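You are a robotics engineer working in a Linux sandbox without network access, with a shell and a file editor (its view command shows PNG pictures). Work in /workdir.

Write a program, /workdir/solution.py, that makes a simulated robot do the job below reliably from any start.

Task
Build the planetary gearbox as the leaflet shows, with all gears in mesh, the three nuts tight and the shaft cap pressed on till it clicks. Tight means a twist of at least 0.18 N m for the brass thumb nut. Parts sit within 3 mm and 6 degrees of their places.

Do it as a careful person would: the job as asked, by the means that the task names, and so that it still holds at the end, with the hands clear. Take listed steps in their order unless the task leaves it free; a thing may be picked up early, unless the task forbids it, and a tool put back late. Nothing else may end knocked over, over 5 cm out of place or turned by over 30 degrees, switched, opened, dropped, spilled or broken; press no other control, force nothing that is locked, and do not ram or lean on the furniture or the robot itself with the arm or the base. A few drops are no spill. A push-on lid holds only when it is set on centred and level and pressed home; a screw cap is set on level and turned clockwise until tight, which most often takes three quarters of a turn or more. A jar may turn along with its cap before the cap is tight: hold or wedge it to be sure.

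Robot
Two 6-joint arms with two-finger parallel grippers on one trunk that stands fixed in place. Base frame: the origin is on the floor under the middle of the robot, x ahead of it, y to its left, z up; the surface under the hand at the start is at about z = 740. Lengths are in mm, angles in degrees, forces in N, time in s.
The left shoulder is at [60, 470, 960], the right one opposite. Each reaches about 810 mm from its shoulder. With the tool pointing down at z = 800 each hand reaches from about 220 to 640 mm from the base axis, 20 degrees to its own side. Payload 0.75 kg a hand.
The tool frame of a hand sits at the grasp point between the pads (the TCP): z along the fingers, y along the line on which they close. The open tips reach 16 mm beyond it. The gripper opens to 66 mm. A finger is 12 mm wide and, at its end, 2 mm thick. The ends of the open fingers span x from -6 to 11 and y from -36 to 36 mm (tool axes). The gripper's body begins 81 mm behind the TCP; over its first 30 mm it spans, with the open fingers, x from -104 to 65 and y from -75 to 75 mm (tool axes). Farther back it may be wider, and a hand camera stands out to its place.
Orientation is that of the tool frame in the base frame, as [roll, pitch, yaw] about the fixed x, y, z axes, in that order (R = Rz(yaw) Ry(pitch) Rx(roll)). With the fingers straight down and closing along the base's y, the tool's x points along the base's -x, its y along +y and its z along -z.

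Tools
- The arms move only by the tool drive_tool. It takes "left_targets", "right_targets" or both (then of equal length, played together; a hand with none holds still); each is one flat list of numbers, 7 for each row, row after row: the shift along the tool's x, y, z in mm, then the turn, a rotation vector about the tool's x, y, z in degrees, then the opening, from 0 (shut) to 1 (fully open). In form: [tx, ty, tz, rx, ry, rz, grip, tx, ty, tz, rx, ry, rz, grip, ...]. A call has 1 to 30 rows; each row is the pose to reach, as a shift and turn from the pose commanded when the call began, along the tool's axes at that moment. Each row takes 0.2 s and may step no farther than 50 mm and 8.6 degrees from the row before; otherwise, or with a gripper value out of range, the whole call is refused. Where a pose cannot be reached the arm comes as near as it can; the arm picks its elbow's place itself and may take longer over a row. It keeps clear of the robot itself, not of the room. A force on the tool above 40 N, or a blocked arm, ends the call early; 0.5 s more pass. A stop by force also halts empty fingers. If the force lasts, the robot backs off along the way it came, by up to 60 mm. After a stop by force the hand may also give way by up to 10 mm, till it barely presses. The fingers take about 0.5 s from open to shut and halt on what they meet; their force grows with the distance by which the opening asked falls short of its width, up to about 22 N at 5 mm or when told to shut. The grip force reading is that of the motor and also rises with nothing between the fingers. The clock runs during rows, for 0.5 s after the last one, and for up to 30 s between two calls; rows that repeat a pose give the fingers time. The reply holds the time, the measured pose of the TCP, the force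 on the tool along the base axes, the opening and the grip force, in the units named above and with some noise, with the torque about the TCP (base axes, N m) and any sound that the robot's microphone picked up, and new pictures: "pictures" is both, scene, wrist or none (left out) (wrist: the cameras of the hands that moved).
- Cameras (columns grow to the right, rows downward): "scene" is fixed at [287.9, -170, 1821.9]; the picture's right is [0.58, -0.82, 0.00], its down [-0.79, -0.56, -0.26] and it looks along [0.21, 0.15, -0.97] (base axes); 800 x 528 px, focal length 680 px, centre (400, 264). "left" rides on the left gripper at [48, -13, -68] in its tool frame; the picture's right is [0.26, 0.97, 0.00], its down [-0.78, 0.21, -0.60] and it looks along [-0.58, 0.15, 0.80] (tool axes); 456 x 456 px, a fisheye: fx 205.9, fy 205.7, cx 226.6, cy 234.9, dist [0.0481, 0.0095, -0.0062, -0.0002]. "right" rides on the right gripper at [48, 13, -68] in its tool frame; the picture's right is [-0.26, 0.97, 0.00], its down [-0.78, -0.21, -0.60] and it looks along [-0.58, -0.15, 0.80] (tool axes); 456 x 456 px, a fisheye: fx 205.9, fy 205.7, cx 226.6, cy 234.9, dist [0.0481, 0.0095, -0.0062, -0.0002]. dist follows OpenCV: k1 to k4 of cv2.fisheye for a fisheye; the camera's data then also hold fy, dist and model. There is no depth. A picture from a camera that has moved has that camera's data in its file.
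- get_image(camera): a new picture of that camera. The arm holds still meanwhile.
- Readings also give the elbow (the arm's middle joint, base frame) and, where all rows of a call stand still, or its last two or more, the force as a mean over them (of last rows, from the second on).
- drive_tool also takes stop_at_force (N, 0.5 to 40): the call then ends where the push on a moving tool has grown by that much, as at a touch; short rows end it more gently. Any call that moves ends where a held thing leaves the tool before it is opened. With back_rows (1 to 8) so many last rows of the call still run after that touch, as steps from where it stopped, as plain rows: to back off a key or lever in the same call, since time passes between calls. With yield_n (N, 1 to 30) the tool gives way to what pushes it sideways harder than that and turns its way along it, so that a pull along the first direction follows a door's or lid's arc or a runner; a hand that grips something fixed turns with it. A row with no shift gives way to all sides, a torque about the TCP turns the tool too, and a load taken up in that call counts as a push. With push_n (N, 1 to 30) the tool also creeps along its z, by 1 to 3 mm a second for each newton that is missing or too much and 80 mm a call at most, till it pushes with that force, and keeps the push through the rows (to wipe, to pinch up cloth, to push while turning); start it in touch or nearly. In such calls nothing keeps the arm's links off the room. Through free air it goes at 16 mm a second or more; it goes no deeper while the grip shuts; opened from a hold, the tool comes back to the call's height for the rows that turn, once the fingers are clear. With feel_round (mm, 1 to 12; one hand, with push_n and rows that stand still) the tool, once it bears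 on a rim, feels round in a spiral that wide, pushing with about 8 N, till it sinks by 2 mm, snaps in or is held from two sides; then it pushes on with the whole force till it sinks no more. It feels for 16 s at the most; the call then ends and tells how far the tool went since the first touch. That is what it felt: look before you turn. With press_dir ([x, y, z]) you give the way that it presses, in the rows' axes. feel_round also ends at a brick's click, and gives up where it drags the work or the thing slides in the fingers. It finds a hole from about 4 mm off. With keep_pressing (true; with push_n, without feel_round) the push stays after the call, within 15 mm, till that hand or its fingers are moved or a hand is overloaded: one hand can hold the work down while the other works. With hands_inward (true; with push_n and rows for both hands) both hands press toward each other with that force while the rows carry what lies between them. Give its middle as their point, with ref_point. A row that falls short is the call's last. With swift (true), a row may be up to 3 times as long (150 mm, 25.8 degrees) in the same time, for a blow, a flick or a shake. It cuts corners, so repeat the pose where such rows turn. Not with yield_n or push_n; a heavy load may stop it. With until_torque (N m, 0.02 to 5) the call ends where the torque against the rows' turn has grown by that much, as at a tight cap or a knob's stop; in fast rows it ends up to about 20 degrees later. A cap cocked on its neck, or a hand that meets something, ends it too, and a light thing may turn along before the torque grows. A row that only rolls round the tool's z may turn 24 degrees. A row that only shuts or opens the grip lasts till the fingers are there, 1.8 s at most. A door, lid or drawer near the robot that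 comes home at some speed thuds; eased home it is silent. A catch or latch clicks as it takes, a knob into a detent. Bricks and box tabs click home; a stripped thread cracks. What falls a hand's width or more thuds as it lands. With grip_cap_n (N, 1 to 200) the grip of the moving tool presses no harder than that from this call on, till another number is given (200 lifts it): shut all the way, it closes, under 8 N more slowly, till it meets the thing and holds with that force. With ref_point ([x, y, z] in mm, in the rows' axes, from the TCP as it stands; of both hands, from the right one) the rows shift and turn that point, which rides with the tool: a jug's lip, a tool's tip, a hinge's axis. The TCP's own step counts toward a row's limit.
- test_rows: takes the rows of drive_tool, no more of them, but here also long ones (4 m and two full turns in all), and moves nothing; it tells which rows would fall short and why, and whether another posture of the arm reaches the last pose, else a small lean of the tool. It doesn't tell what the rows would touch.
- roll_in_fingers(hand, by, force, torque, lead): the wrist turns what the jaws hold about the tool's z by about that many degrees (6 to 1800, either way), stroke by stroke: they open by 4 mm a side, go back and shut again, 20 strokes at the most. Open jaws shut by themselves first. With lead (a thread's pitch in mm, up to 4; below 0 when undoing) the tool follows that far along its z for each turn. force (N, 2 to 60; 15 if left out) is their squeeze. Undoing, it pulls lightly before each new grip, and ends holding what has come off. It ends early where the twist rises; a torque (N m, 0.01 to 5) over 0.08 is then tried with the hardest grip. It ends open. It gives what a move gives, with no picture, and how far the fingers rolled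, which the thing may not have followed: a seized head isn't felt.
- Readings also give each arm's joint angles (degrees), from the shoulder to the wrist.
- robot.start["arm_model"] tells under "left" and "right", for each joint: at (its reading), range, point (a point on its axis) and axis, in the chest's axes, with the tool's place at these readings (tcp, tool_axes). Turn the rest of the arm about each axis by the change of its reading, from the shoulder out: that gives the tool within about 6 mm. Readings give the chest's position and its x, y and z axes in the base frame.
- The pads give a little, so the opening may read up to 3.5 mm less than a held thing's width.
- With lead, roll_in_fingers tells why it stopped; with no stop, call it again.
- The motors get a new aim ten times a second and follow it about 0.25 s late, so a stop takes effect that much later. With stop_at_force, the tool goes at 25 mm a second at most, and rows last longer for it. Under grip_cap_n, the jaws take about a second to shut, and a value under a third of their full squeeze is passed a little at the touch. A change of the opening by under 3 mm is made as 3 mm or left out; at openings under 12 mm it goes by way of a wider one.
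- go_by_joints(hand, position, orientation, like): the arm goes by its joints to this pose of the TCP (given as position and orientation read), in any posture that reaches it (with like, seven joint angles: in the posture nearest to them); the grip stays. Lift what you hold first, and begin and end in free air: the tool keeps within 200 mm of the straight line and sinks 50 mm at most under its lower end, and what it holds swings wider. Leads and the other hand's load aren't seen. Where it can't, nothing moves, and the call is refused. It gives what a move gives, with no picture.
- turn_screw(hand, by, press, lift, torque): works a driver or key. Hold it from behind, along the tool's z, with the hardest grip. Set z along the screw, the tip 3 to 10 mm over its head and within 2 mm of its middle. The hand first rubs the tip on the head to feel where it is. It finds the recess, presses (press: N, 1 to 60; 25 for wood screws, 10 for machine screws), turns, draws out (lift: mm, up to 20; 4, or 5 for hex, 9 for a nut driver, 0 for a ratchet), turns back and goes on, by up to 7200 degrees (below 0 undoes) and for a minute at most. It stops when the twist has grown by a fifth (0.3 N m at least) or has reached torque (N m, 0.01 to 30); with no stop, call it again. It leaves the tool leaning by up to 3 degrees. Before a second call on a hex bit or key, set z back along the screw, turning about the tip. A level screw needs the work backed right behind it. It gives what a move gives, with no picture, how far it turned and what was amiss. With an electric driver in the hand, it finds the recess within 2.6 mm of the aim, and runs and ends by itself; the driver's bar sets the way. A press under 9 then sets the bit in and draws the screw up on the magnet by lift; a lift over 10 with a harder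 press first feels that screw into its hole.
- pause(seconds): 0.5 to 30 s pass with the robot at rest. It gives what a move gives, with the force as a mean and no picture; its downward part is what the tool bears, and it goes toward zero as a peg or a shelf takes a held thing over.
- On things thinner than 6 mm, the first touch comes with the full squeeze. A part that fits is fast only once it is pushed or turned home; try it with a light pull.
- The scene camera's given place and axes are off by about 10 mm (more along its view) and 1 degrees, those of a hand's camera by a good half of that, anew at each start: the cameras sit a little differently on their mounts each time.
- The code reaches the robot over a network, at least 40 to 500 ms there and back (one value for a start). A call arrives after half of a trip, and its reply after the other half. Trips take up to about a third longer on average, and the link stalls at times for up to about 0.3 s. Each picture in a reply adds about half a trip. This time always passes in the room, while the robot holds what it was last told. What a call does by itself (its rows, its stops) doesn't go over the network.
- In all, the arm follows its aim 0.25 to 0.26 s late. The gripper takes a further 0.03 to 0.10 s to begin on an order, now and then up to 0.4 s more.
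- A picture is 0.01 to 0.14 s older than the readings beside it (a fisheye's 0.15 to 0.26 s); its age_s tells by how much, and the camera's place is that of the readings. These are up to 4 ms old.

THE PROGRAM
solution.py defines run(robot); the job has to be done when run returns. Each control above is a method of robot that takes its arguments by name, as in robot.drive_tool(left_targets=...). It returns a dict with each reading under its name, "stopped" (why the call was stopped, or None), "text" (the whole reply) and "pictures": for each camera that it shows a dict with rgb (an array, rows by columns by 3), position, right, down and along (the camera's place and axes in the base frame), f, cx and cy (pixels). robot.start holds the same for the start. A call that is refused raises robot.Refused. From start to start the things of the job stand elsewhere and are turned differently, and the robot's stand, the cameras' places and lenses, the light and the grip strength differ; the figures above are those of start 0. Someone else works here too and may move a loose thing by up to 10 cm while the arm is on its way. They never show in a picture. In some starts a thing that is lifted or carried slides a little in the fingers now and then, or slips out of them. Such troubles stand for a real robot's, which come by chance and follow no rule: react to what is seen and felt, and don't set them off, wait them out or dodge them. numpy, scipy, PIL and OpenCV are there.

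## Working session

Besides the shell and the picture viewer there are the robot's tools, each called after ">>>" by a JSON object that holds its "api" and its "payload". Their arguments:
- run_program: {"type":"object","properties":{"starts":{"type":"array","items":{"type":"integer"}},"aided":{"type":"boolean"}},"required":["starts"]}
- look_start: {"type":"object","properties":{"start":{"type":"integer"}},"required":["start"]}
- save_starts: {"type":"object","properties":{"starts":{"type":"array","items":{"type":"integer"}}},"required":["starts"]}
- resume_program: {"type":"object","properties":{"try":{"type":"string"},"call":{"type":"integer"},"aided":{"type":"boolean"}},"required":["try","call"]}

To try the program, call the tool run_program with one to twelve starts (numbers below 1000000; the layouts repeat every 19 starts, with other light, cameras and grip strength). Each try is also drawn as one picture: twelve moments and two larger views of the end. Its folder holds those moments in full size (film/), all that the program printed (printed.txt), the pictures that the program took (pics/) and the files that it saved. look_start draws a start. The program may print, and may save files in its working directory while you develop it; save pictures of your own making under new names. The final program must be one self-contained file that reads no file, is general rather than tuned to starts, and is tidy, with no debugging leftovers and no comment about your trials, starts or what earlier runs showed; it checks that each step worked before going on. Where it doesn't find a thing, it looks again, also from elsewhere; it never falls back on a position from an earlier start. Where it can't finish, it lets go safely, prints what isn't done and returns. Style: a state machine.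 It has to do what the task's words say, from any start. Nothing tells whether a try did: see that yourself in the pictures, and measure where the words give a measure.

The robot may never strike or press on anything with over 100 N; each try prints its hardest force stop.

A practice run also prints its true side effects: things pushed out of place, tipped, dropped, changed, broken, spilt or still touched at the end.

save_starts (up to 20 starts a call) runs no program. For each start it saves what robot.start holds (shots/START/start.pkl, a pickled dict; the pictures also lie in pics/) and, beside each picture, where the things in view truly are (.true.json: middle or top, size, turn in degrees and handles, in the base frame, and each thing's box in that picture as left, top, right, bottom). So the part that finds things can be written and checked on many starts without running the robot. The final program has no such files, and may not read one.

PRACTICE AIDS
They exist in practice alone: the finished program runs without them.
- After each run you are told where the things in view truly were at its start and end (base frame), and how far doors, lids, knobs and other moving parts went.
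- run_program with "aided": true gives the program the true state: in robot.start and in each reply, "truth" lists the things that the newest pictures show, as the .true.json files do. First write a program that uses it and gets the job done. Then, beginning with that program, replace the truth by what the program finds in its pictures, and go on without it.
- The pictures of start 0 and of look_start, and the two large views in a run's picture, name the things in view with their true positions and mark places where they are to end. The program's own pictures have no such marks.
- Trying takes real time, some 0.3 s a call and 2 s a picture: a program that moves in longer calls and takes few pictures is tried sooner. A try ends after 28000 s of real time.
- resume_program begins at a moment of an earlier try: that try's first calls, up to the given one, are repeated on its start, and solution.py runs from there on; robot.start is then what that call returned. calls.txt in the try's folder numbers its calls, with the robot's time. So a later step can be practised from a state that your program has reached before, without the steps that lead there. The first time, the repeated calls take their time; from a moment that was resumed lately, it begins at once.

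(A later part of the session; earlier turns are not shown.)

>>> {"api": "run_program", "payload": {"starts": [1024,1025,1026,1027,1028,1029,1030,1031,1032,1033,1034,1035], "aided": false}}

```text
start 1024: the program ran to its end; ended at 3260 s after 1551 calls; force stops 0; side effects: none; picture: runs/065_start1024/film.png
truly, at the start (base frame, mm): steel dowel middle [430.0, 150.0, 763.0], turned -90.0 degrees; planet gear middle [339.0, 178.0, 747.0], turned 131.0 degrees; steel dowel middle [488.0, 150.0, 763.0], turned -90.0 degrees; planet gear middle [440.0, 320.0, 759.0], turned -90.0 degrees; steel dowel middle [546.0, 150.0, 763.0], turned -90.0 degrees; planet gear middle [436.0, 194.0, 755.0], turned -38.0 degrees; blue bearing middle [510.0, 400.0, 757.0], turned -90.0 degrees; blue bearing middle [510.0, 340.0, 757.0], turned -90.0 degrees; blue bearing middle [510.0, 280.0, 757.0], turned -90.0 degrees; blue bearing middle [510.0, 220.0, 757.0], turned -90.0 degrees; sun gear middle [640.0, 210.0, 780.0], turned -90.0 degrees; ring gear middle [698.0, 342.0, 757.0], turned -170.0 degrees; three-armed cover middle [601.0, -320.0, 761.0], turned -90.0 degrees; hand crank middle [683.0, -89.0, 765.0], turned -92.0 degrees; brass thumb nut middle [377.0, -249.0, 751.0], turned 26.0 degrees; brass thumb nut middle [435.0, -205.0, 758.0], turned -90.0 degrees
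truly, at the end (base frame, mm): steel dowel middle [503.0, -21.0, 775.0], turned -116.0 degrees; planet gear middle [508.0, 42.0, 778.0], turned -179.0 degrees; planet gear middle [503.0, -22.0, 778.0], turned -32.0 degrees; steel dowel middle [559.0, 7.0, 775.0], turned -175.0 degrees; planet gear middle [559.0, 7.0, 778.0], turned -114.0 degrees; sun gear middle [523.0, 9.0, 792.0], turned -102.0 degrees; ring gear middle [522.0, 8.0, 778.0], turned 165.0 degrees; three-armed cover middle [504.0, 10.0, 797.0], turned -94.0 degrees; hand crank middle [505.0, 3.0, 820.0], turned -162.0 degrees; brass thumb nut middle [449.0, 14.0, 809.0], turned -110.0 degrees; brass thumb nut middle [566.0, 71.0, 809.0], turned -53.0 degrees; brass thumb nut middle [556.0, -58.0, 809.0], turned -166.0 degrees; shaft cap middle [523.0, 9.0, 822.0], turned 149.0 degrees
planet gear: it does not go in
The gearbox is built.

start 1025: the program ran to its end; ended at 2958 s after 1411 calls; force stops 0; side effects: none; picture: runs/065_start1025/film.png
truly, at the start (base frame, mm): steel dowel middle [430.0, 150.0, 763.0], turned -90.0 degrees; planet gear middle [336.0, 163.0, 747.0], turned 88.0 degrees; steel dowel middle [488.0, 150.0, 763.0], turned -90.0 degrees; planet gear middle [440.0, 320.0, 759.0], turned -90.0 degrees; steel dowel middle [546.0, 150.0, 763.0], turned -90.0 degrees; planet gear middle [440.0, 245.0, 759.0], turned -90.0 degrees; blue bearing middle [510.0, 400.0, 757.0], turned -90.0 degrees; blue bearing middle [510.0, 340.0, 757.0], turned -90.0 degrees; blue bearing middle [510.0, 280.0, 757.0], turned -90.0 degrees; blue bearing middle [510.0, 220.0, 757.0], turned -90.0 degrees; sun gear middle [640.0, 210.0, 780.0], turned -90.0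 degrees; ring gear middle [701.0, 361.0, 756.0], turned -8.0 degrees; three-armed cover middle [601.0, -320.0, 761.0], turned -90.0 degrees; hand crank middle [701.0, -109.0, 765.0], turned -92.0 degrees; brass thumb nut middle [435.0, -140.0, 758.0], turned -90.0 degrees; brass thumb nut middle [435.0, -205.0, 758.0], turned -90.0 degrees
truly, at the end (base frame, mm): steel dowel middle [499.0, -25.0, 775.0], turned -90.0 degrees; planet gear middle [506.0, 37.0, 778.0], turned 100.0 degrees; steel dowel middle [506.0, 37.0, 775.0], turned -119.0 degrees; planet gear middle [499.0, -24.0, 778.0], turned -143.0 degrees; steel dowel middle [556.0, 0.0, 775.0], turned 164.0 degrees; planet gear middle [556.0, 1.0, 778.0], turned -140.0 degrees; sun gear middle [520.0, 4.0, 792.0], turned -122.0 degrees; ring gear middle [519.0, 5.0, 778.0], turned -48.0 degrees; three-armed cover middle [501.0, 6.0, 797.0], turned -96.0 degrees; hand crank middle [530.0, 20.0, 820.0], turned 58.0 degrees; brass thumb nut middle [565.0, 65.0, 809.0], turned -70.0 degrees; brass thumb nut middle [446.0, 13.0, 809.0], turned -97.0 degrees; brass thumb nut middle [551.0, -64.0, 809.0], turned -64.0 degrees; shaft cap middle [520.0, 4.0, 822.0], turned 56.0 degrees
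Unsure: nut 2 was not felt to reach 0.18 N m
Unsure: nut 3 was not felt to reach 0.18 N m
The gearbox is built.

start 1026: the program ran to its end; ended at 3116 s after 1363 calls; force stops 0; side effects: none; picture: runs/065_start1026/film.png
truly, at the start (base frame, mm): steel dowel middle [430.0, 150.0, 763.0], turned -90.0 degrees; planet gear middle [440.0, 395.0, 759.0], turned -90.0 degrees; planet gear middle [445.0, 207.0, 755.0], turned -16.0 degrees; planet gear middle [376.0, 145.0, 753.0], turned 53.0 degrees; blue bearing middle [510.0, 400.0, 757.0], turned -90.0 degrees; blue bearing middle [510.0, 340.0, 757.0], turned -90.0 degrees; blue bearing middle [510.0, 280.0, 757.0], turned -90.0 degrees; blue bearing middle [510.0, 220.0, 757.0], turned -90.0 degrees; sun gear middle [640.0, 210.0, 780.0], turned -90.0 degrees; ring gear middle [645.0, 360.0, 760.0], turned 148.0 degrees; three-armed cover middle [601.0, -320.0, 761.0], turned -90.0 degrees; hand crank middle [686.0, -87.0, 765.0], turned 92.0 degrees; brass thumb nut middle [435.0, -140.0, 758.0], turned -90.0 degrees; brass thumb nut middle [435.0, -205.0, 758.0], turned -90.0 degrees; brass thumb nut middle [393.0, -274.0, 755.0], turned 119.0 degrees; shaft cap middle [441.0, -440.0, 751.0], turned 37.0 degrees
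truly, at the end (base frame, mm): steel dowel middle [487.0, -12.0, 775.0], turned -165.0 degrees; planet gear middle [487.0, -13.0, 778.0], turned 178.0 degrees; steel dowel middle [495.0, 49.0, 775.0], turned 159.0 degrees; planet gear middle [495.0, 49.0, 778.0], turned -19.0 degrees; steel dowel middle [545.0, 11.0, 775.0], turned -128.0 degrees; planet gear middle [544.0, 11.0, 778.0], turned 177.0 degrees; sun gear middle [509.0, 16.0, 792.0], turned -105.0 degrees; ring gear middle [508.0, 15.0, 778.0], turned 98.0 degrees; three-armed cover middle [490.0, 18.0, 797.0], turned -97.0 degrees; hand crank middle [513.0, 35.0, 820.0], turned 75.0 degrees; brass thumb nut middle [555.0, 75.0, 809.0], turned -124.0 degrees; brass thumb nut middle [435.0, 26.0, 809.0], turned -112.0 degrees; brass thumb nut middle [538.0, -53.0, 809.0], turned 64.0 degrees; shaft cap middle [509.0, 16.0, 822.0], turned 11.0 degrees
planet gear: it has shifted in the fingers
crank: stopped in row 3 (right hand): the held thing left the tool
crank: it cannot be seated as it is held
The gearbox is built.

start 1027: the program ran to its end; ended at 3593 s after 1467 calls; force stops 0; side effects: none; picture: runs/065_start1027/film.png
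truly, at the start (base frame, mm): planet gear middle [490.0, 395.0, 759.0], turned -90.0 degrees; steel dowel middle [538.0, 150.0, 763.0], turned -90.0 degrees; planet gear middle [490.0, 320.0, 759.0], turned -90.0 degrees; planet gear middle [416.0, 164.0, 751.0], turned -126.0 degrees; blue bearing middle [560.0, 400.0, 757.0], turned -90.0 degrees; blue bearing middle [560.0, 340.0, 757.0], turned -90.0 degrees; blue bearing middle [560.0, 280.0, 757.0], turned -90.0 degrees; blue bearing middle [560.0, 220.0, 757.0], turned -90.0 degrees; sun gear middle [690.0, 210.0, 780.0], turned -90.0 degrees; ring gear middle [753.0, 345.0, 757.0], turned -35.0 degrees; three-armed cover middle [651.0, -320.0, 761.0], turned -90.0 degrees; hand crank middle [685.0, -159.0, 765.0], turned -90.0 degrees; brass thumb nut middle [485.0, -140.0, 758.0], turned -90.0 degrees; brass thumb nut middle [485.0, -205.0, 758.0], turned -90.0 degrees; brass thumb nut middle [418.0, -399.0, 747.0], turned 77.0 degrees; shaft cap middle [425.0, -312.0, 751.0], turned -105.0 degrees
truly, at the end (base frame, mm): steel dowel middle [547.0, -17.0, 775.0], turned 167.0 degrees; planet gear middle [547.0, -17.0, 778.0], turned 162.0 degrees; steel dowel middle [556.0, 45.0, 775.0], turned -133.0 degrees; planet gear middle [556.0, 45.0, 778.0], turned -95.0 degrees; steel dowel middle [605.0, 6.0, 775.0], turned -119.0 degrees; planet gear middle [605.0, 6.0, 778.0], turned -18.0 degrees; sun gear middle [570.0, 12.0, 792.0], turned -110.0 degrees; ring gear middle [569.0, 11.0, 778.0], turned -81.0 degrees; three-armed cover middle [551.0, 15.0, 797.0], turned -98.0 degrees; hand crank middle [582.0, -3.0, 820.0], turned -50.0 degrees; brass thumb nut middle [616.0, 71.0, 809.0], turned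 -73.0 degrees; brass thumb nut middle [495.0, 22.0, 809.0], turned -84.0 degrees; brass thumb nut middle [598.0, -58.0, 809.0], turned -48.0 degrees; shaft cap middle [570.0, 12.0, 822.0], turned 146.0 degrees
crank: it is not where it was
Unsure: nut 2 was not felt to reach 0.18 N m
Unsure: nut 3 was not felt to reach 0.18 N m
The gearbox is built.

start 1028: the program ran to its end; ended at 3099 s after 1313 calls; force stops 0; side effects: none; picture: runs/065_start1028/film.png
truly, at the start (base frame, mm): steel dowel middle [430.0, 150.0, 763.0], turned -90.0 degrees; planet gear middle [440.0, 395.0, 759.0], turned -90.0 degrees; steel dowel middle [488.0, 150.0, 763.0], turned -90.0 degrees; planet gear middle [440.0, 320.0, 759.0], turned -90.0 degrees; steel dowel middle [546.0, 150.0, 763.0], turned -90.0 degrees; planet gear middle [333.0, 127.0, 747.0], turned -137.0 degrees; blue bearing middle [510.0, 400.0, 757.0], turned -90.0 degrees; blue bearing middle [510.0, 340.0, 757.0], turned -90.0 degrees; blue bearing middle [510.0, 280.0, 757.0], turned -90.0 degrees; blue bearing middle [510.0, 220.0, 757.0], turned -90.0 degrees; sun gear middle [640.0, 210.0, 780.0], turned -90.0 degrees; ring gear middle [712.0, 366.0, 755.0], turned 27.0 degrees; three-armed cover middle [601.0, -320.0, 761.0], turned -90.0 degrees; hand crank middle [681.0, -61.0, 765.0], turned -88.0 degrees; brass thumb nut middle [435.0, -140.0, 758.0], turned -90.0 degrees; brass thumb nut middle [435.0, -205.0, 758.0], turned -90.0 degrees
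truly, at the end (base frame, mm): steel dowel middle [506.0, -20.0, 775.0], turned -176.0 degrees; planet gear middle [505.0, -20.0, 778.0], turned -47.0 degrees; steel dowel middle [507.0, 42.0, 775.0], turned 160.0 degrees; planet gear middle [508.0, 42.0, 778.0], turned -88.0 degrees; steel dowel middle [561.0, 10.0, 775.0], turned -87.0 degrees; planet gear middle [561.0, 9.0, 778.0], turned 131.0 degrees; sun gear middle [524.0, 11.0, 792.0], turned -107.0 degrees; ring gear middle [525.0, 10.0, 778.0], turned -21.0 degrees; three-armed cover middle [533.0, -6.0, 797.0], turned 29.0 degrees; hand crank middle [538.0, -3.0, 820.0], turned -44.0 degrees; brass thumb nut middle [564.0, 75.0, 809.0], turned -112.0 degrees; brass thumb nut middle [450.0, 12.0, 809.0], turned -81.0 degrees; brass thumb nut middle [561.0, -55.0, 809.0], turned 18.0 degrees; shaft cap middle [524.0, 11.0, 822.0], turned 33.0 degrees
Unsure: nut 2 was not felt to reach 0.18 N m
The gearbox is built.

start 1029: the program ran to its end; ended at 2893 s after 1415 calls; force stops 0; side effects: none; picture: runs/065_start1029/film.png
truly, at the start (base frame, mm): steel dowel middle [430.0, 150.0, 763.0], turned -90.0 degrees; planet gear middle [440.0, 395.0, 759.0], turned -90.0 degrees; steel dowel middle [488.0, 150.0, 763.0], turned -90.0 degrees; planet gear middle [335.0, 147.0, 747.0], turned -75.0 degrees; steel dowel middle [546.0, 150.0, 763.0], turned -90.0 degrees; planet gear middle [456.0, 281.0, 755.0], turned -14.0 degrees; blue bearing middle [510.0, 400.0, 757.0], turned -90.0 degrees; blue bearing middle [510.0, 340.0, 757.0], turned -90.0 degrees; blue bearing middle [510.0, 280.0, 757.0], turned -90.0 degrees; blue bearing middle [510.0, 220.0, 757.0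], turned -90.0 degrees; sun gear middle [640.0, 210.0, 780.0], turned -90.0 degrees; three-armed cover middle [601.0, -320.0, 761.0], turned -90.0 degrees; hand crank middle [635.0, -159.0, 765.0], turned -90.0 degrees; brass thumb nut middle [435.0, -140.0, 758.0], turned -90.0 degrees; brass thumb nut middle [435.0, -205.0, 758.0], turned -90.0 degrees; brass thumb nut middle [343.0, -356.0, 747.0], turned -157.0 degrees
truly, at the end (base frame, mm): steel dowel middle [504.0, -24.0, 775.0], turned -88.0 degrees; planet gear middle [504.0, -24.0, 778.0], turned -62.0 degrees; steel dowel middle [508.0, 38.0, 775.0], turned 149.0 degrees; planet gear middle [560.0, 4.0, 778.0], turned 158.0 degrees; steel dowel middle [560.0, 4.0, 775.0], turned -157.0 degrees; planet gear middle [508.0, 38.0, 778.0], turned -3.0 degrees; sun gear middle [523.0, 5.0, 792.0], turned -95.0 degrees; ring gear middle [524.0, 6.0, 778.0], turned 47.0 degrees; three-armed cover middle [505.0, 7.0, 797.0], turned -94.0 degrees; hand crank middle [520.0, -15.0, 819.0], turned -95.0 degrees; brass thumb nut middle [566.0, 68.0, 809.0], turned -102.0 degrees; brass thumb nut middle [449.0, 11.0, 809.0], turned -93.0 degrees; brass thumb nut middle [557.0, -61.0, 809.0], turned 91.0 degrees; shaft cap middle [522.0, 4.0, 823.0], turned 91.0 degrees
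bearing: stopped in row 3 (left hand): the held thing left the tool
planet gear: it has been moved
The gearbox is built.

start 1030: the program ran to its end; ended at 2438 s after 1081 calls; force stops 0; side effects: none; picture: runs/065_start1030/film.png
truly, at the start (base frame, mm): steel dowel middle [480.0, 150.0, 763.0], turned -90.0 degrees; planet gear middle [490.0, 395.0, 759.0], turned -90.0 degrees; steel dowel middle [538.0, 150.0, 763.0], turned -90.0 degrees; planet gear middle [384.0, 209.0, 747.0], turned -25.0 degrees; steel dowel middle [596.0, 150.0, 763.0], turned -90.0 degrees; planet gear middle [504.0, 201.0, 755.0], turned -144.0 degrees; blue bearing middle [560.0, 400.0, 757.0], turned -90.0 degrees; blue bearing middle [560.0, 340.0, 757.0], turned -90.0 degrees; blue bearing middle [560.0, 280.0, 757.0], turned -90.0 degrees; blue bearing middle [560.0, 220.0, 757.0], turned -90.0 degrees; sun gear middle [690.0, 210.0, 780.0], turned -90.0 degrees; ring gear middle [701.0, 370.0, 759.0], turned 32.0 degrees; three-armed cover middle [651.0, -320.0, 761.0], turned -90.0 degrees; hand crank middle [685.0, -159.0, 765.0], turned -90.0 degrees; brass thumb nut middle [485.0, -140.0, 758.0], turned -90.0 degrees; brass thumb nut middle [485.0, -205.0, 758.0], turned -90.0 degrees
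truly, at the end (base frame, mm): steel dowel middle [556.0, -16.0, 775.0], turned -169.0 degrees; planet gear middle [556.0, -16.0, 778.0], turned 164.0 degrees; planet gear middle [555.0, 46.0, 778.0], turned -11.0 degrees; planet gear middle [610.0, 17.0, 778.0], turned 123.0 degrees; sun gear middle [574.0, 16.0, 792.0], turned -72.0 degrees; ring gear middle [573.0, 15.0, 778.0], turned -13.0 degrees; three-armed cover middle [555.0, 16.0, 798.0], turned -90.0 degrees; hand crank middle [685.0, -158.0, 765.0], turned -90.0 degrees; brass thumb nut middle [533.0, 0.0, 788.0], turned -91.0 degrees; brass thumb nut middle [485.0, -204.0, 758.0], turned -90.0 degrees; brass thumb nut middle [404.0, -344.0, 747.0], turned -1.0 degrees; shaft cap middle [522.0, -406.0, 755.0], turned 125.0 degrees
planet gear: it does not go in
planet gear: it has shifted in the fingers
planet gear: it cannot be seated as it is held
planet gear: it had to be laid down once more
planet gear: it does not go in
planet gear: it had to be laid down once more
cover: stopped in row 11 (right hand): the held thing left the tool
nut: stopped in row 9 (left hand): the held thing left the tool
nut: what lies there does not look like it
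nut: it is not between the fingers
nut: it is not between the fingers
nut: it is not between the fingers
nut: it is not between the fingers
nut: the fingers have not got it
nut: neither hand can take it
nut: it is not between the fingers
nut: it is not where it was
nut: it is not between the fingers
nut: it is not between the fingers
nut: the fingers have not got it
nut: the fingers do not get down beside it
nut: the fingers do not get down beside it
Not done: the nut at [38.0, 65.0] on the base
Not done: the nut at [-75.0, 0.0] on the base
Not done: the nut at [38.0, -65.0] on the base
Not done: the crank at [0.0, 0.0] on the base
Not done: the cap at [0.0, 0.0] on the base

start 1031: the program ran to its end; ended at 3328 s after 1364 calls; force stops 0; side effects: none; picture: runs/065_start1031/film.png
truly, at the start (base frame, mm): steel dowel middle [430.0, 250.0, 763.0], turned -90.0 degrees; planet gear middle [440.0, 495.0, 759.0], turned -90.0 degrees; steel dowel middle [488.0, 250.0, 763.0], turned -90.0 degrees; planet gear middle [348.0, 281.0, 747.0], turned 170.0 degrees; steel dowel middle [546.0, 250.0, 763.0], turned -90.0 degrees; planet gear middle [435.0, 302.0, 755.0], turned 7.0 degrees; blue bearing middle [510.0, 500.0, 757.0], turned -90.0 degrees; blue bearing middle [510.0, 440.0, 757.0], turned -90.0 degrees; blue bearing middle [510.0, 380.0, 757.0], turned -90.0 degrees; blue bearing middle [510.0, 320.0, 757.0], turned -90.0 degrees; sun gear middle [640.0, 310.0, 780.0], turned -90.0 degrees; ring gear middle [707.0, 452.0, 756.0], turned -176.0 degrees; three-armed cover middle [601.0, -220.0, 761.0], turned -90.0 degrees; hand crank middle [635.0, -59.0, 765.0], turned -90.0 degrees; brass thumb nut middle [359.0, -144.0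, 747.0], turned -61.0 degrees; brass thumb nut middle [435.0, -105.0, 758.0], turned -90.0 degrees
truly, at the end (base frame, mm): steel dowel middle [481.0, 84.0, 775.0], turned -78.0 degrees; planet gear middle [481.0, 85.0, 778.0], turned -165.0 degrees; steel dowel middle [491.0, 146.0, 775.0], turned -104.0 degrees; planet gear middle [491.0, 146.0, 778.0], turned -144.0 degrees; steel dowel middle [540.0, 106.0, 775.0], turned -118.0 degrees; planet gear middle [539.0, 106.0, 778.0], turned -24.0 degrees; sun gear middle [504.0, 112.0, 792.0], turned -126.0 degrees; ring gear middle [503.0, 112.0, 778.0], turned 135.0 degrees; three-armed cover middle [510.0, 94.0, 797.0], turned 21.0 degrees; hand crank middle [511.0, 94.0, 820.0], turned -66.0 degrees; brass thumb nut middle [430.0, 124.0, 809.0], turned -37.0 degrees; brass thumb nut middle [552.0, 170.0, 809.0], turned -104.0 degrees; brass thumb nut middle [531.0, 42.0, 809.0], turned -78.0 degrees; shaft cap middle [504.0, 112.0, 822.0], turned 119.0 degrees; gearbox base middle [504.0, 112.0, 779.0], turned -99.0 degrees; gearbox kit board middle [544.0, 110.0, 752.0], turned -90.0 degrees
nut: the fingers missed the nut
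The gearbox is built.

start 1032: the program ran to its end; ended at 2958 s after 1437 calls; force stops 0; side effects: none; picture: runs/065_start1032/film.png
truly, at the start (base frame, mm): steel dowel middle [480.0, 100.0, 763.0], turned -90.0 degrees; planet gear middle [436.0, 60.0, 755.0], turned -7.0 degrees; steel dowel middle [538.0, 100.0, 763.0], turned -90.0 degrees; planet gear middle [490.0, 270.0, 759.0], turned -90.0 degrees; steel dowel middle [596.0, 100.0, 763.0], turned -90.0 degrees; planet gear middle [425.0, 136.0, 752.0], turned -165.0 degrees; blue bearing middle [560.0, 350.0, 757.0], turned -90.0 degrees; blue bearing middle [560.0, 290.0, 757.0], turned -90.0 degrees; blue bearing middle [560.0, 230.0, 757.0], turned -90.0 degrees; blue bearing middle [560.0, 170.0, 757.0], turned -90.0 degrees; sun gear middle [690.0, 160.0, 780.0], turned -90.0 degrees; ring gear middle [756.0, 325.0, 755.0], turned -177.0 degrees; three-armed cover middle [651.0, -370.0, 761.0], turned -90.0 degrees; hand crank middle [685.0, -208.0, 765.0], turned -90.0 degrees; brass thumb nut middle [485.0, -190.0, 758.0], turned -90.0 degrees; brass thumb nut middle [485.0, -255.0, 758.0], turned -90.0 degrees
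truly, at the end (base frame, mm): steel dowel middle [605.0, -44.0, 775.0], turned 114.0 degrees; planet gear middle [605.0, -44.0, 778.0], turned -34.0 degrees; steel dowel middle [549.0, -70.0, 775.0], turned 113.0 degrees; planet gear middle [549.0, -70.0, 778.0], turned -175.0 degrees; steel dowel middle [554.0, -8.0, 775.0], turned -121.0 degrees; planet gear middle [553.0, -9.0, 778.0], turned -71.0 degrees; sun gear middle [570.0, -41.0, 792.0], turned -105.0 degrees; ring gear middle [568.0, -42.0, 778.0], turned 143.0 degrees; three-armed cover middle [551.0, -39.0, 797.0], turned -95.0 degrees; hand crank middle [551.0, -47.0, 820.0], turned -164.0 degrees; brass thumb nut middle [612.0, 21.0, 809.0], turned -70.0 degrees; brass thumb nut middle [494.0, -34.0, 809.0], turned -98.0 degrees; brass thumb nut middle [601.0, -108.0, 809.0], turned -27.0 degrees; shaft cap middle [570.0, -41.0, 822.0], turned -25.0 degrees
cap: it is not between the fingers
cap: it has been moved
The gearbox is built.

start 1033: the program ran to its end; ended at 3144 s after 1487 calls; force stops 0; side effects: none; picture: runs/065_start1033/film.png
truly, at the start (base frame, mm): steel dowel middle [430.0, 250.0, 763.0], turned -90.0 degrees; planet gear middle [440.0, 495.0, 759.0], turned -90.0 degrees; steel dowel middle [488.0, 250.0, 763.0], turned -90.0 degrees; planet gear middle [440.0, 420.0, 759.0], turned -90.0 degrees; steel dowel middle [546.0, 250.0, 763.0], turned -90.0 degrees; planet gear middle [372.0, 253.0, 752.0], turned 145.0 degrees; blue bearing middle [510.0, 500.0, 757.0], turned -90.0 degrees; blue bearing middle [510.0, 440.0, 757.0], turned -90.0 degrees; blue bearing middle [510.0, 380.0, 757.0], turned -90.0 degrees; blue bearing middle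 [510.0, 320.0, 757.0], turned -90.0 degrees; sun gear middle [640.0, 310.0, 780.0], turned -90.0 degrees; ring gear middle [692.0, 479.0, 755.0], turned 114.0 degrees; three-armed cover middle [601.0, -220.0, 761.0], turned -90.0 degrees; hand crank middle [675.0, 92.0, 765.0], turned 95.0 degrees; brass thumb nut middle [386.0, -148.0, 755.0], turned -113.0 degrees; brass thumb nut middle [435.0, -105.0, 758.0], turned -90.0 degrees
truly, at the end (base frame, mm): steel dowel middle [498.0, 82.0, 775.0], turned -98.0 degrees; planet gear middle [498.0, 83.0, 778.0], turned -155.0 degrees; steel dowel middle [500.0, 145.0, 775.0], turned -118.0 degrees; planet gear middle [500.0, 145.0, 778.0], turned -91.0 degrees; steel dowel middle [553.0, 112.0, 775.0], turned 122.0 degrees; planet gear middle [553.0, 112.0, 778.0], turned 110.0 degrees; sun gear middle [518.0, 113.0, 792.0], turned -124.0 degrees; ring gear middle [517.0, 114.0, 778.0], turned 64.0 degrees; three-armed cover middle [527.0, 97.0, 797.0], turned 28.0 degrees; hand crank middle [499.0, 114.0, 820.0], turned 177.0 degrees; brass thumb nut middle [556.0, 177.0, 809.0], turned -129.0 degrees; brass thumb nut middle [442.0, 115.0, 809.0], turned -72.0 degrees; brass thumb nut middle [553.0, 47.0, 809.0], turned -74.0 degrees; shaft cap middle [518.0, 113.0, 822.0], turned 4.0 degrees; gearbox base middle [517.0, 113.0, 779.0], turned -92.0 degrees; gearbox kit board middle [545.0, 110.0, 752.0], turned -90.0 degrees
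planet gear: it does not sit right
cover: stopped in row 5 (left hand): the held thing left the tool
nut: stopped in row 5 (left hand): the held thing left the tool
The gearbox is built.

start 1034: the program ran to its end; ended at 2742 s after 1233 calls; force stops 0; side effects: none; picture: runs/065_start1034/film.png
truly, at the start (base frame, mm): steel dowel middle [430.0, 150.0, 763.0], turned -90.0 degrees; planet gear middle [440.0, 395.0, 759.0], turned -90.0 degrees; steel dowel middle [488.0, 150.0, 763.0], turned -90.0 degrees; planet gear middle [360.0, 152.0, 747.0], turned 81.0 degrees; steel dowel middle [546.0, 150.0, 763.0], turned -90.0 degrees; planet gear middle [440.0, 245.0, 759.0], turned -90.0 degrees; blue bearing middle [510.0, 400.0, 757.0], turned -90.0 degrees; blue bearing middle [510.0, 340.0, 757.0], turned -90.0 degrees; blue bearing middle [510.0, 280.0, 757.0], turned -90.0 degrees; blue bearing middle [510.0, 220.0, 757.0], turned -90.0 degrees; sun gear middle [640.0, 210.0, 780.0], turned -90.0 degrees; ring gear middle [697.0, 341.0, 757.0], turned -82.0 degrees; three-armed cover middle [601.0, -320.0, 761.0], turned -90.0 degrees; hand crank middle [695.0, -106.0, 765.0], turned 94.0 degrees; brass thumb nut middle [435.0, -140.0, 758.0], turned -90.0 degrees; brass thumb nut middle [435.0, -205.0, 758.0], turned -90.0 degrees
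truly, at the end (base frame, mm): steel dowel middle [499.0, -15.0, 775.0], turned -144.0 degrees; planet gear middle [498.0, -15.0, 778.0], turned -57.0 degrees; steel dowel middle [504.0, 47.0, 775.0], turned -166.0 degrees; planet gear middle [555.0, 12.0, 778.0], turned 44.0 degrees; steel dowel middle [555.0, 12.0, 775.0], turned -118.0 degrees; planet gear middle [503.0, 48.0, 778.0], turned -96.0 degrees; sun gear middle [519.0, 15.0, 792.0], turned -102.0 degrees; ring gear middle [518.0, 15.0, 778.0], turned -125.0 degrees; three-armed cover middle [500.0, 16.0, 797.0], turned -94.0 degrees; hand crank middle [501.0, 8.0, 820.0], turned -162.0 degrees; brass thumb nut middle [562.0, 77.0, 809.0], turned -124.0 degrees; brass thumb nut middle [445.0, 21.0, 809.0], turned -122.0 degrees; brass thumb nut middle [552.0, -53.0, 809.0], turned 180.0 degrees; shaft cap middle [519.0, 15.0, 822.0], turned 85.0 degrees
The gearbox is built.

start 1035: the program ran to its end; ended at 2823 s after 1308 calls; force stops 0; side effects: none; picture: runs/065_start1035/film.png
truly, at the start (base frame, mm): steel dowel middle [430.0, 150.0, 763.0], turned -90.0 degrees; planet gear middle [440.0, 395.0, 759.0], turned -90.0 degrees; steel dowel middle [488.0, 150.0, 763.0], turned -90.0 degrees; planet gear middle [440.0, 320.0, 759.0], turned -90.0 degrees; steel dowel middle [546.0, 150.0, 763.0], turned -90.0 degrees; planet gear middle [345.0, 167.0, 747.0], turned 145.0 degrees; blue bearing middle [510.0, 400.0, 757.0], turned -90.0 degrees; blue bearing middle [510.0, 340.0, 757.0], turned -90.0 degrees; blue bearing middle [510.0, 280.0, 757.0], turned -90.0 degrees; blue bearing middle [510.0, 220.0, 757.0], turned -90.0 degrees; sun gear middle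 [640.0, 210.0, 780.0], turned -90.0 degrees; ring gear middle [624.0, 368.0, 760.0], turned 30.0 degrees; three-armed cover middle [601.0, -320.0, 761.0], turned -90.0 degrees; hand crank middle [635.0, -159.0, 765.0], turned -90.0 degrees; brass thumb nut middle [435.0, -140.0, 758.0], turned -90.0 degrees; brass thumb nut middle [435.0, -205.0, 758.0], turned -90.0 degrees
truly, at the end (base frame, mm): steel dowel middle [499.0, -17.0, 775.0], turned -100.0 degrees; planet gear middle [498.0, -17.0, 778.0], turned -57.0 degrees; steel dowel middle [501.0, 45.0, 775.0], turned 142.0 degrees; planet gear middle [501.0, 45.0, 778.0], turned -95.0 degrees; steel dowel middle [554.0, 12.0, 775.0], turned -171.0 degrees; planet gear middle [554.0, 12.0, 778.0], turned 47.0 degrees; sun gear middle [518.0, 13.0, 792.0], turned -120.0 degrees; ring gear middle [517.0, 14.0, 778.0], turned -10.0 degrees; three-armed cover middle [499.0, 13.0, 797.0], turned -91.0 degrees; hand crank middle [527.0, -3.0, 820.0], turned -60.0 degrees; brass thumb nut middle [557.0, 77.0, 809.0], turned -60.0 degrees; brass thumb nut middle [553.0, -53.0, 809.0], turned -85.0 degrees; brass thumb nut middle [443.0, 15.0, 809.0], turned -8.0 degrees; shaft cap middle [518.0, 13.0, 822.0], turned 52.0 degrees
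nut: stopped in row 29 (left hand): the held thing left the tool
The gearbox is built.
```

```bash
cd /workdir; grep -n "Unsure\|def tighten\|def twist\|def wring\|TIGHT" src/*.py
```

```text
src/a_geom.py:63:def twist_between(first, second):
src/d_arm.py:126:    def twist(self):
src/z_run.py:378:    def tighten(self):
src/z_run.py:506:            print("Unsure:", doubt)
```

View /workdir/runs/065_start1030/film.png

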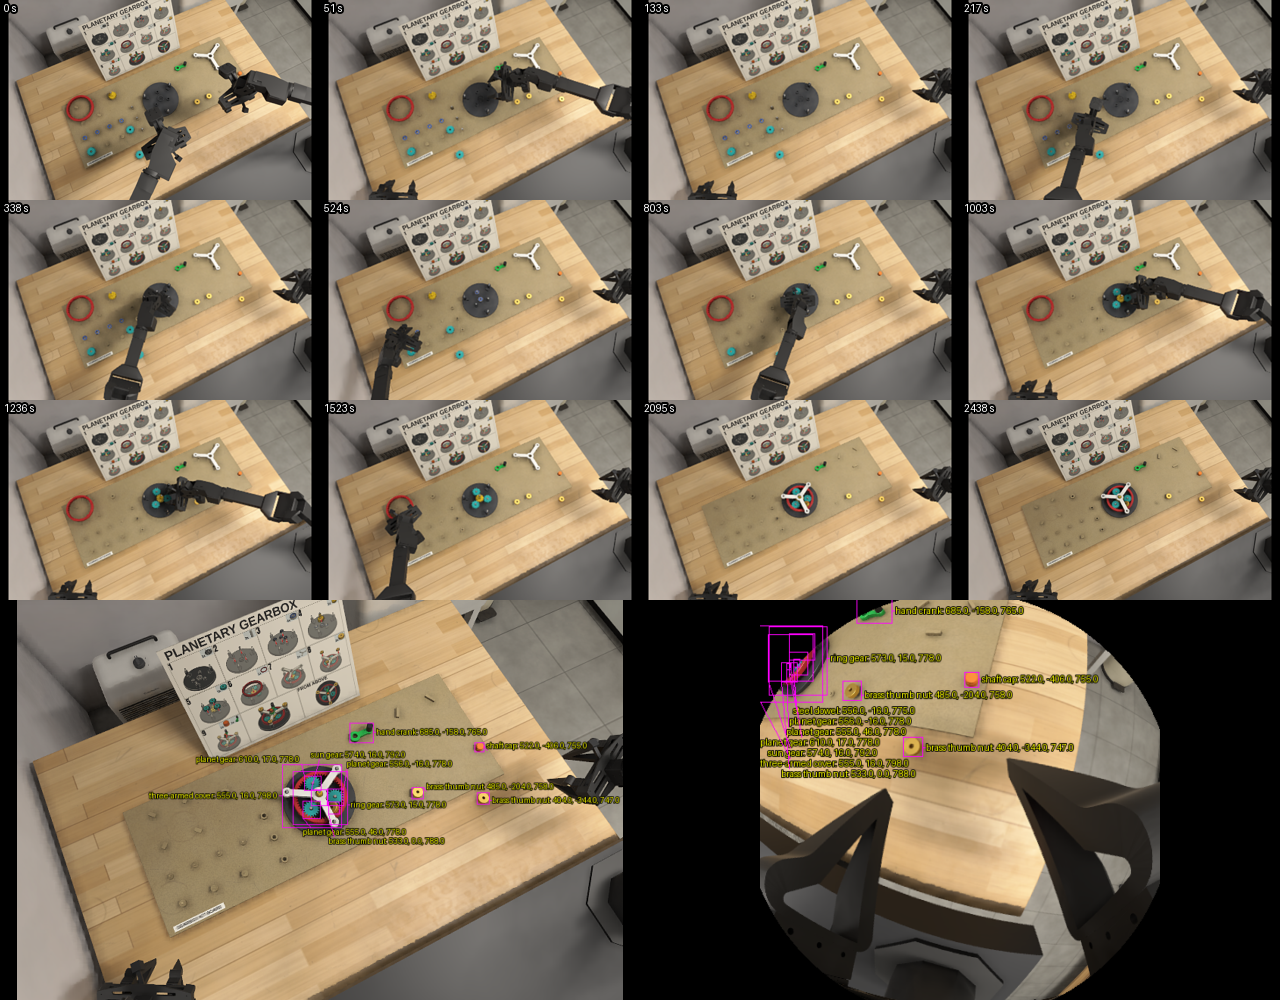

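```bash
cd /workdir; sed -n 360,470p src/z_run.py; grep -n "def " src/h_skills.py; cat tw.py | head -40
```

```text
        if fit.share < 0.4:
            return self.setback("it is not in its seat", self.search)
        part.kind, part.frame = kind, fit.frame
        if not work.sits_right(seat, fit.frame):
            self.carry = self.plan(part)
            return self.setback("it does not sit right", self.take if self.carry else self.locate)
        part.seat, part.frame = seat, pose(fit.frame[:3, 3], work.base[:3, :3] @ about_z(yaw_of(fit.frame) - yaw_of(work.base)))
        work.follow(shots)
        if kind is COVER:
            work.turn_sun(hex_turn(shots[-1], raised(work.seated(SUN)[0].frame, 30.5)))
        return self.tighten if kind is NUT else self.press_cap if kind is CAP else self.advance

    def advance(self):
        onward = self.find_base if self.seat.kind is NUT else self.choose
        self.step, self.setbacks, self.tries = self.step + 1, 0, collections.Counter()
        self.part, self.twists = None, Twists()
        return onward if self.step < len(SEATS) else self.finish

    def tighten(self):
        """One hand presses on the rim of the base while the other runs the nut down and tightens it."""
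        part, work = self.part, self.work
        hand, swing, hold = self.plan_tightening()
        note('  strokes', hand.side, swing[0], swing[1] - swing[2], hand.joints_for(nut_tool(part.place, swing[1], swing[0])).round(),  # dev
             'holder', apply(hold, CORNER).round(), hand.partner.joints_for(hold).round())  # dev
        self.use(hand)
        hand.opening = STROKE_GAP + 2
        strokes = Strokes(hand, part.place.copy(), *swing)
        self.see_nut(hand.peek(raised(strokes.start, 25), work.drums()), strokes)
        touch(hand.partner, hold, work.drums())
        hand.partner.press(CORNER, 12.0)
        self.see_nut(hand.move(raised(strokes.start, 12), pace=12, look=True), strokes)
        hand.settle(CORNER, apply(strokes.start, CORNER))
        if not strokes.rehearse():
            raise Trouble("the hand does not swing evenly about it")
        down = self.run_down(strokes) < 2
        for each in self.hands:
            each.relax()
            each.move(raised(each.tool, 10), each.lifted(each.tool, 30), pace=12)
        note('  tightened', down, self.twists.tight, np.array(self.twists.slow))  # dev
        if not (down and self.twists.enough) and self.count("not tight") < 3:
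            return self.find_base
        if not (down and self.twists.tight):
            fault = f"was not felt to reach {NUT_TORQUE} N m" if down else "has not run down"
            self.doubts.append(f"nut {len(work.seated(NUT))} {fault}")
        return self.advance

    def plan_tightening(self):
        """(the hand that turns the nut, its swing, the pose in which the other hand holds the base down)"""
        part, work, plans = self.part, self.work, []
        rim = [apply(work.base, 76 * toward(angle)) for angle in np.arange(0.0, 360.0, 10.0) if abs(wrap(angle, 120)) < 35]
        for hand in self.hands:
            cost, *swing = plan_strokes(hand, np.r_[part.place[:2], NUT_SEATED], work.drums(part))
            if np.isfinite(cost):
                swept = np.vstack([gripper_hull(tool, STROKE_GAP) for tool in Strokes(hand, part.place, *swing).tools()])
                hold_cost, hold = plan_touch(hand.partner, rim, work.drums()[1:], swept)
                plans.append((cost + hold_cost / 2, hand, swing, hold))
        best = min(plans, key=lambda plan: plan[0], default=(np.inf,))
        if not np.isfinite(best[0]):
            raise Trouble("the hands cannot both get at the base")
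        return best[1:]

    def see_nut(self, shot, strokes):
        """Refit the nut on its stud; return how high above its seat it is."""
        shifts = ORIGIN, *4 * toward(np.arange(0.0, 360.0, 60.0)), *8 * toward(np.arange(0.0, 360.0, 30.0))
        fit = best_of(fit_shape([shot], NUT.shape, pose(strokes.seen + shift), (0.01, 0.01, 0.01, 3, 3, 1.5), (7, 4, 2.5, 1.5))
                      for shift in shifts)
        shot.marks.append((NUT.shape, fit.frame))  # dev
        note('  nut', fit.frame[:3, 3], fit.share, fit.count)  # dev
        if fit.share < 0.4:
            raise Trouble("it is not seen on its stud")
        strokes.seen = fit.frame[:3, 3]
        self.part.frame = raised(self.part.frame, strokes.seen[2] - self.part.place[2])
        return strokes.seen[2] - NUT_SEATED

    def run_down(self, strokes):
        """Turn the nut, slowly once it stalls, till it is tight; return how high above its seat it is."""
        rise, twists = strokes.seen[2] - NUT_SEATED, self.twists
        for count in range(int((max(rise, 0) + 2.5) / THREAD_PITCH * 360 / (strokes.first - strokes.last)) + Twists.MOST):
            slow = twists.stalled and rise < 2.5
            twist, shot = strokes.turn(slow, look=count % (2 if slow else 4) == 1)
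            twists.add(twist, slow)
            if shot:
                rise = self.see_nut(shot, strokes)
            if twists.enough:
                break
        return rise

    def press_cap(self):
        """Press on the cap with shut fingers, harder and harder, till it has clicked."""
        part, work = self.part, self.work
        plans = [(*plan_touch(hand, [part.place], work.drums(part)), hand) for hand in self.hands]
        _, tool, hand = min(plans, key=lambda plan: plan[0] + 2 * (plan[2] is not self.hand))
        self.use(hand)
        touch(hand, tool, work.drums())
        for force in range(6, 27, 4):
            hand.press(CORNER, force)
            note('  pressed', force, hand.lift, hand.heard)  # dev
            if force >= 10 and self.clicked():
                break
        hand.relax()
        hand.move(hand.lifted(hand.tool, 25), pace=12)
        if self.clicked():
            return self.advance
        part.seat = None
        return self.setback("it has not clicked", self.check)

    def clicked(self):
        return any(sound in hand.heard for hand in self.hands for sound in ("snap", "click"))

    def recover(self):
        """After a stop: lift both hands clear, and go on from what they hold."""
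9:def feel_in(hand, foot, mouth, bottom, seat):
49:def touch(hand, tool, drums):
66:    def __init__(self, hand, top, lean, first, last):
72:    def start(self):
75:    def tools(self, count=5, drift=ORIGIN):
79:    def error(self, azimuth):
82:    def swing_back(self, opening, gain, look=False):
91:    def rehearse(self):
105:    def turn(self, slow, look):
125:    def __init__(self):
128:    def add(self, twist, slow):
132:    def beyond_friction(self, twists):
136:    def stalled(self):
140:    def tight(self):
144:    def enough(self):cat: tw.py: No such file or directory
```

```bash
cd /workdir; awk '/^def run_down|^def screw|^def wring|^def pull_tight|^def tighten|^def turn_nut|^def grip_nut/,0' src/h_skills.py | head -190
```

```text
(no output)
```

```bash
cd /workdir; sed -n 45,150p src/h_skills.py; sed -n 120,135p src/d_arm.py; cat dev/tw.py | head -50; head -c 1500 runs/065_start1027/calls.txt; ls runs/065_start1027 | head
```

```text
    note('  lowered to %.1f owed %.1f:' % (rise, owed), *log[3:])  # dev
    return apply(hand.tool, foot)[2] - bottom[2]


def touch(hand, tool, drums):
    """Bring the shut fingers down on what lies at the corner of this pose."""
    hand.opening = 3.0
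    hand.travel(raised(tool, 30), drums)
    hand.move(raised(tool, 12), pace=12)
    above = hand.settle(CORNER, apply(tool, CORNER) + 2 * UP, 6.0)
    note('  touched', above, hand.lift)  # dev
    if abs(above) > 5:
        raise Trouble("the fingers do not rest where they should")


class Strokes:
    """Swings of a hand about a nut. The arm's errors at both ends of the swing are learned and made up for.

    The fingers shut only after a short run-up, since the joints jerk as their friction changes sides.
    """

    def __init__(self, hand, top, lean, first, last):
        self.hand, self.lean, self.first, self.last = hand, lean, first - RUN_UP, last
        self.top = self.seen = top
        self.lead_first, self.lead_last, self.turns = np.zeros(3), np.zeros(3), 0

    @property
    def start(self):
        return nut_tool(self.seen, self.first, self.lean)

    def tools(self, count=5, drift=ORIGIN):
        return [nut_tool(self.top + lead, azimuth, self.lean) for lead, azimuth in
                zip(np.linspace(self.lead_first, self.lead_last + drift, count), np.linspace(self.first, self.last, count))]

    def error(self, azimuth):
        return apply(self.hand.tool, CORNER) - apply(nut_tool(self.top, azimuth, self.lean), CORNER)

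    def swing_back(self, opening, gain, look=False):
        """Open and swing to the start, about the place where the nut was last seen."""
        self.top = self.seen
        tools = self.tools()
        behind = nut_tool(self.top + self.lead_first, self.first + RUN_UP, self.lean)
        shot = self.hand.sweep([*tools[:0:-1], behind, tools[0]], opening, look)
        self.lead_first = self.lead_first - gain * self.error(self.first)
        return shot

    def rehearse(self):
        """Swing with open fingers till both ends are met well; return whether they are."""
        self.top = self.seen
        for count in range(7):
            self.hand.sweep(self.tools(), STROKE_GAP + 2)
            at_end = self.error(self.last)
            self.lead_last = self.lead_last - 0.7 * at_end
            self.swing_back(STROKE_GAP + 2, 0.7)
            miss = max(length(self.error(self.first)), length(at_end))
            note('  dry', self.error(self.first), at_end, self.lead_first, self.lead_last)  # dev
            if count and miss < 1.6:
                break
        return miss < 3.5

    def turn(self, slow, look):
        """Grip, turn, open and swing back. Return the twist at the end of the turn and, with look, a picture.

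        In a slow turn the pads slip round a seated nut. Each ends a little elsewhere, since their hold depends on it.
        """
        at_start = self.error(self.first)  # dev
        self.turns += 1
        self.hand.sweep(self.tools(29, toward(137.0 * self.turns)) if slow else self.tools(), 0.0)
        twist, gap = self.hand.twist, self.hand.gap
        note('  stroke', at_start.round(1), self.error(self.last).round(1), gap, twist, self.hand.partner.lift, self.lead_first.round(1), self.lead_last.round(1))  # dev
        shot = self.swing_back(STROKE_GAP - 3, 0.3, look)
        if gap < 20:
            raise Trouble("the fingers missed the nut")
        return twist, shot


class Twists:
    """What the strokes on one nut have felt. The twist of quick ones, on a nut that runs freely, is the joints' friction."""
    LEAST, MOST = 12, 20

    def __init__(self):
        self.quick, self.slow, self.lately = [], [], collections.deque(maxlen=3)

    def add(self, twist, slow):
        (self.slow if slow else self.quick).append(twist)
        self.lately.append(twist)

    def beyond_friction(self, twists):
        return np.array(twists) - np.median(self.quick or 0.0)

    @property
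    def stalled(self):
        return len(self.quick) > 5 and self.beyond_friction(self.lately).mean() > (0.04 if len(self.slow) > 3 else 0.07)

    @property
    def tight(self):
        return (self.beyond_friction(self.quick + self.slow) >= NUT_TORQUE).sum() >= 2

    @property
    def enough(self):
        return len(self.slow) >= (self.LEAST if self.tight else self.MOST)
    @property
    def lift(self):
        """The upward force on the tool."""
        return self.reply[self.side + "_force"][2]

    @property
    def twist(self):
        """The torque on the tool about the upright."""
        return self.reply[self.side + "_ft_torque"][2]

    @property
    def idle(self):
        """How far the aim can be lowered before the shoulder follows."""
        return max(0.0, -(self.slack + play_at(self.joints))[1] * jacobian(self.joints)[5, 1] - 2)

    @property
import sys,re,glob,numpy as np
for d in sorted(glob.glob('/workdir/runs/%s_start*'%sys.argv[1])):
    if len(sys.argv)>2 and d.split('start')[1] not in sys.argv[2:]: continue
    tw=[];gaps=[]
    for l in open(d+'/notes.txt'):
        if ' strokes ' in l: side=l.split()[2]
        if ' stroke ' in l:
            m=re.sub(r'\[[^\]]*\]','',l).split()
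            tw.append(float(m[3])); gaps.append(float(m[2]))
        if ' tightened ' in l:
            slow=np.array(l[l.index('[')+1:l.index(']')].split(),float); n=len(slow)
            q=np.array(tw[:len(tw)-n]); f=np.median(q) if len(q) else 0
            print(d.split('start')[1],side[0],l.split()[2:4],'nq',len(q),'fr %.2f'%f,'gap %.1f'%np.median(gaps),'last quick',np.round(100*(q[-3:]-f)).astype(int),'slow',*np.round(100*(slow-f)).astype(int))
            if l.split()[3]=='True' or n>=20: tw=[];gaps=[]
1 5.2 s drive_tool
2 10.5 s drive_tool
3 13.4 s drive_tool
4 15.7 s drive_tool
5 18.0 s drive_tool
6 22.6 s drive_tool
7 25.8 s drive_tool
8 29.5 s drive_tool
9 32.3 s drive_tool
10 35.5 s drive_tool
11 38.0 s drive_tool
12 42.4 s drive_tool
13 45.4 s drive_tool
14 47.6 s drive_tool
15 49.9 s drive_tool
16 55.1 s drive_tool
17 58.3 s drive_tool
18 62.0 s drive_tool
19 64.8 s drive_tool
20 68.0 s drive_tool
21 70.6 s drive_tool
22 74.8 s drive_tool
23 78.5 s drive_tool
24 81.2 s drive_tool
25 84.1 s drive_tool
26 87.0 s drive_tool
27 89.5 s drive_tool
28 92.4 s drive_tool
29 95.5 s drive_tool
30 98.5 s drive_tool
31 101.3 s drive_tool
32 104.8 s drive_tool
33 108.7 s drive_tool
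34 111.4 s drive_tool
35 114.3 s drive_tool
36 117.2 s drive_tool
37 119.7 s drive_tool
38 122.6 s drive_tool
39 125.7 s drive_tool
40 128.7 s drive_tool
41 131.4 s drive_tool
42 141.9 s drive_tool
43 148.8 s drive_tool
44 155.8 s drive_tool
45 157.4 s drive_tool
46 159.8 s drive_tool
47 162.1 s drive_tool
48 165.0 s drive_tool
49 166.9 s drive_tool
50 168.2 s drive_tool
51 169.3 s drive_tool
52 170.4 s drive_tool
53 171.6 s drive_tool
54 172.9 s drive_tool
55 174.7 s drive_tool
56 176.2 s drive_tool
57 180.4 s drive_tool
58 182.3 s drive_tool
59 184.0 s drive_tool
60 185.5 s drive_tool
61 186.7 s drive_tool
62 187.9 s drive_tool
63 189.0 s drive_tool
64 190.1 s drive_tool
65 192.5 s drive_tool
66 193.8 s drive_tool
67 194.9 s drive_tool
68 197.2 s drive_tool
69 199.5 s drive_tool
70 201.8 s drive_tool
calls.txt
film
film.png
pics
printed.txt
solution.py
```

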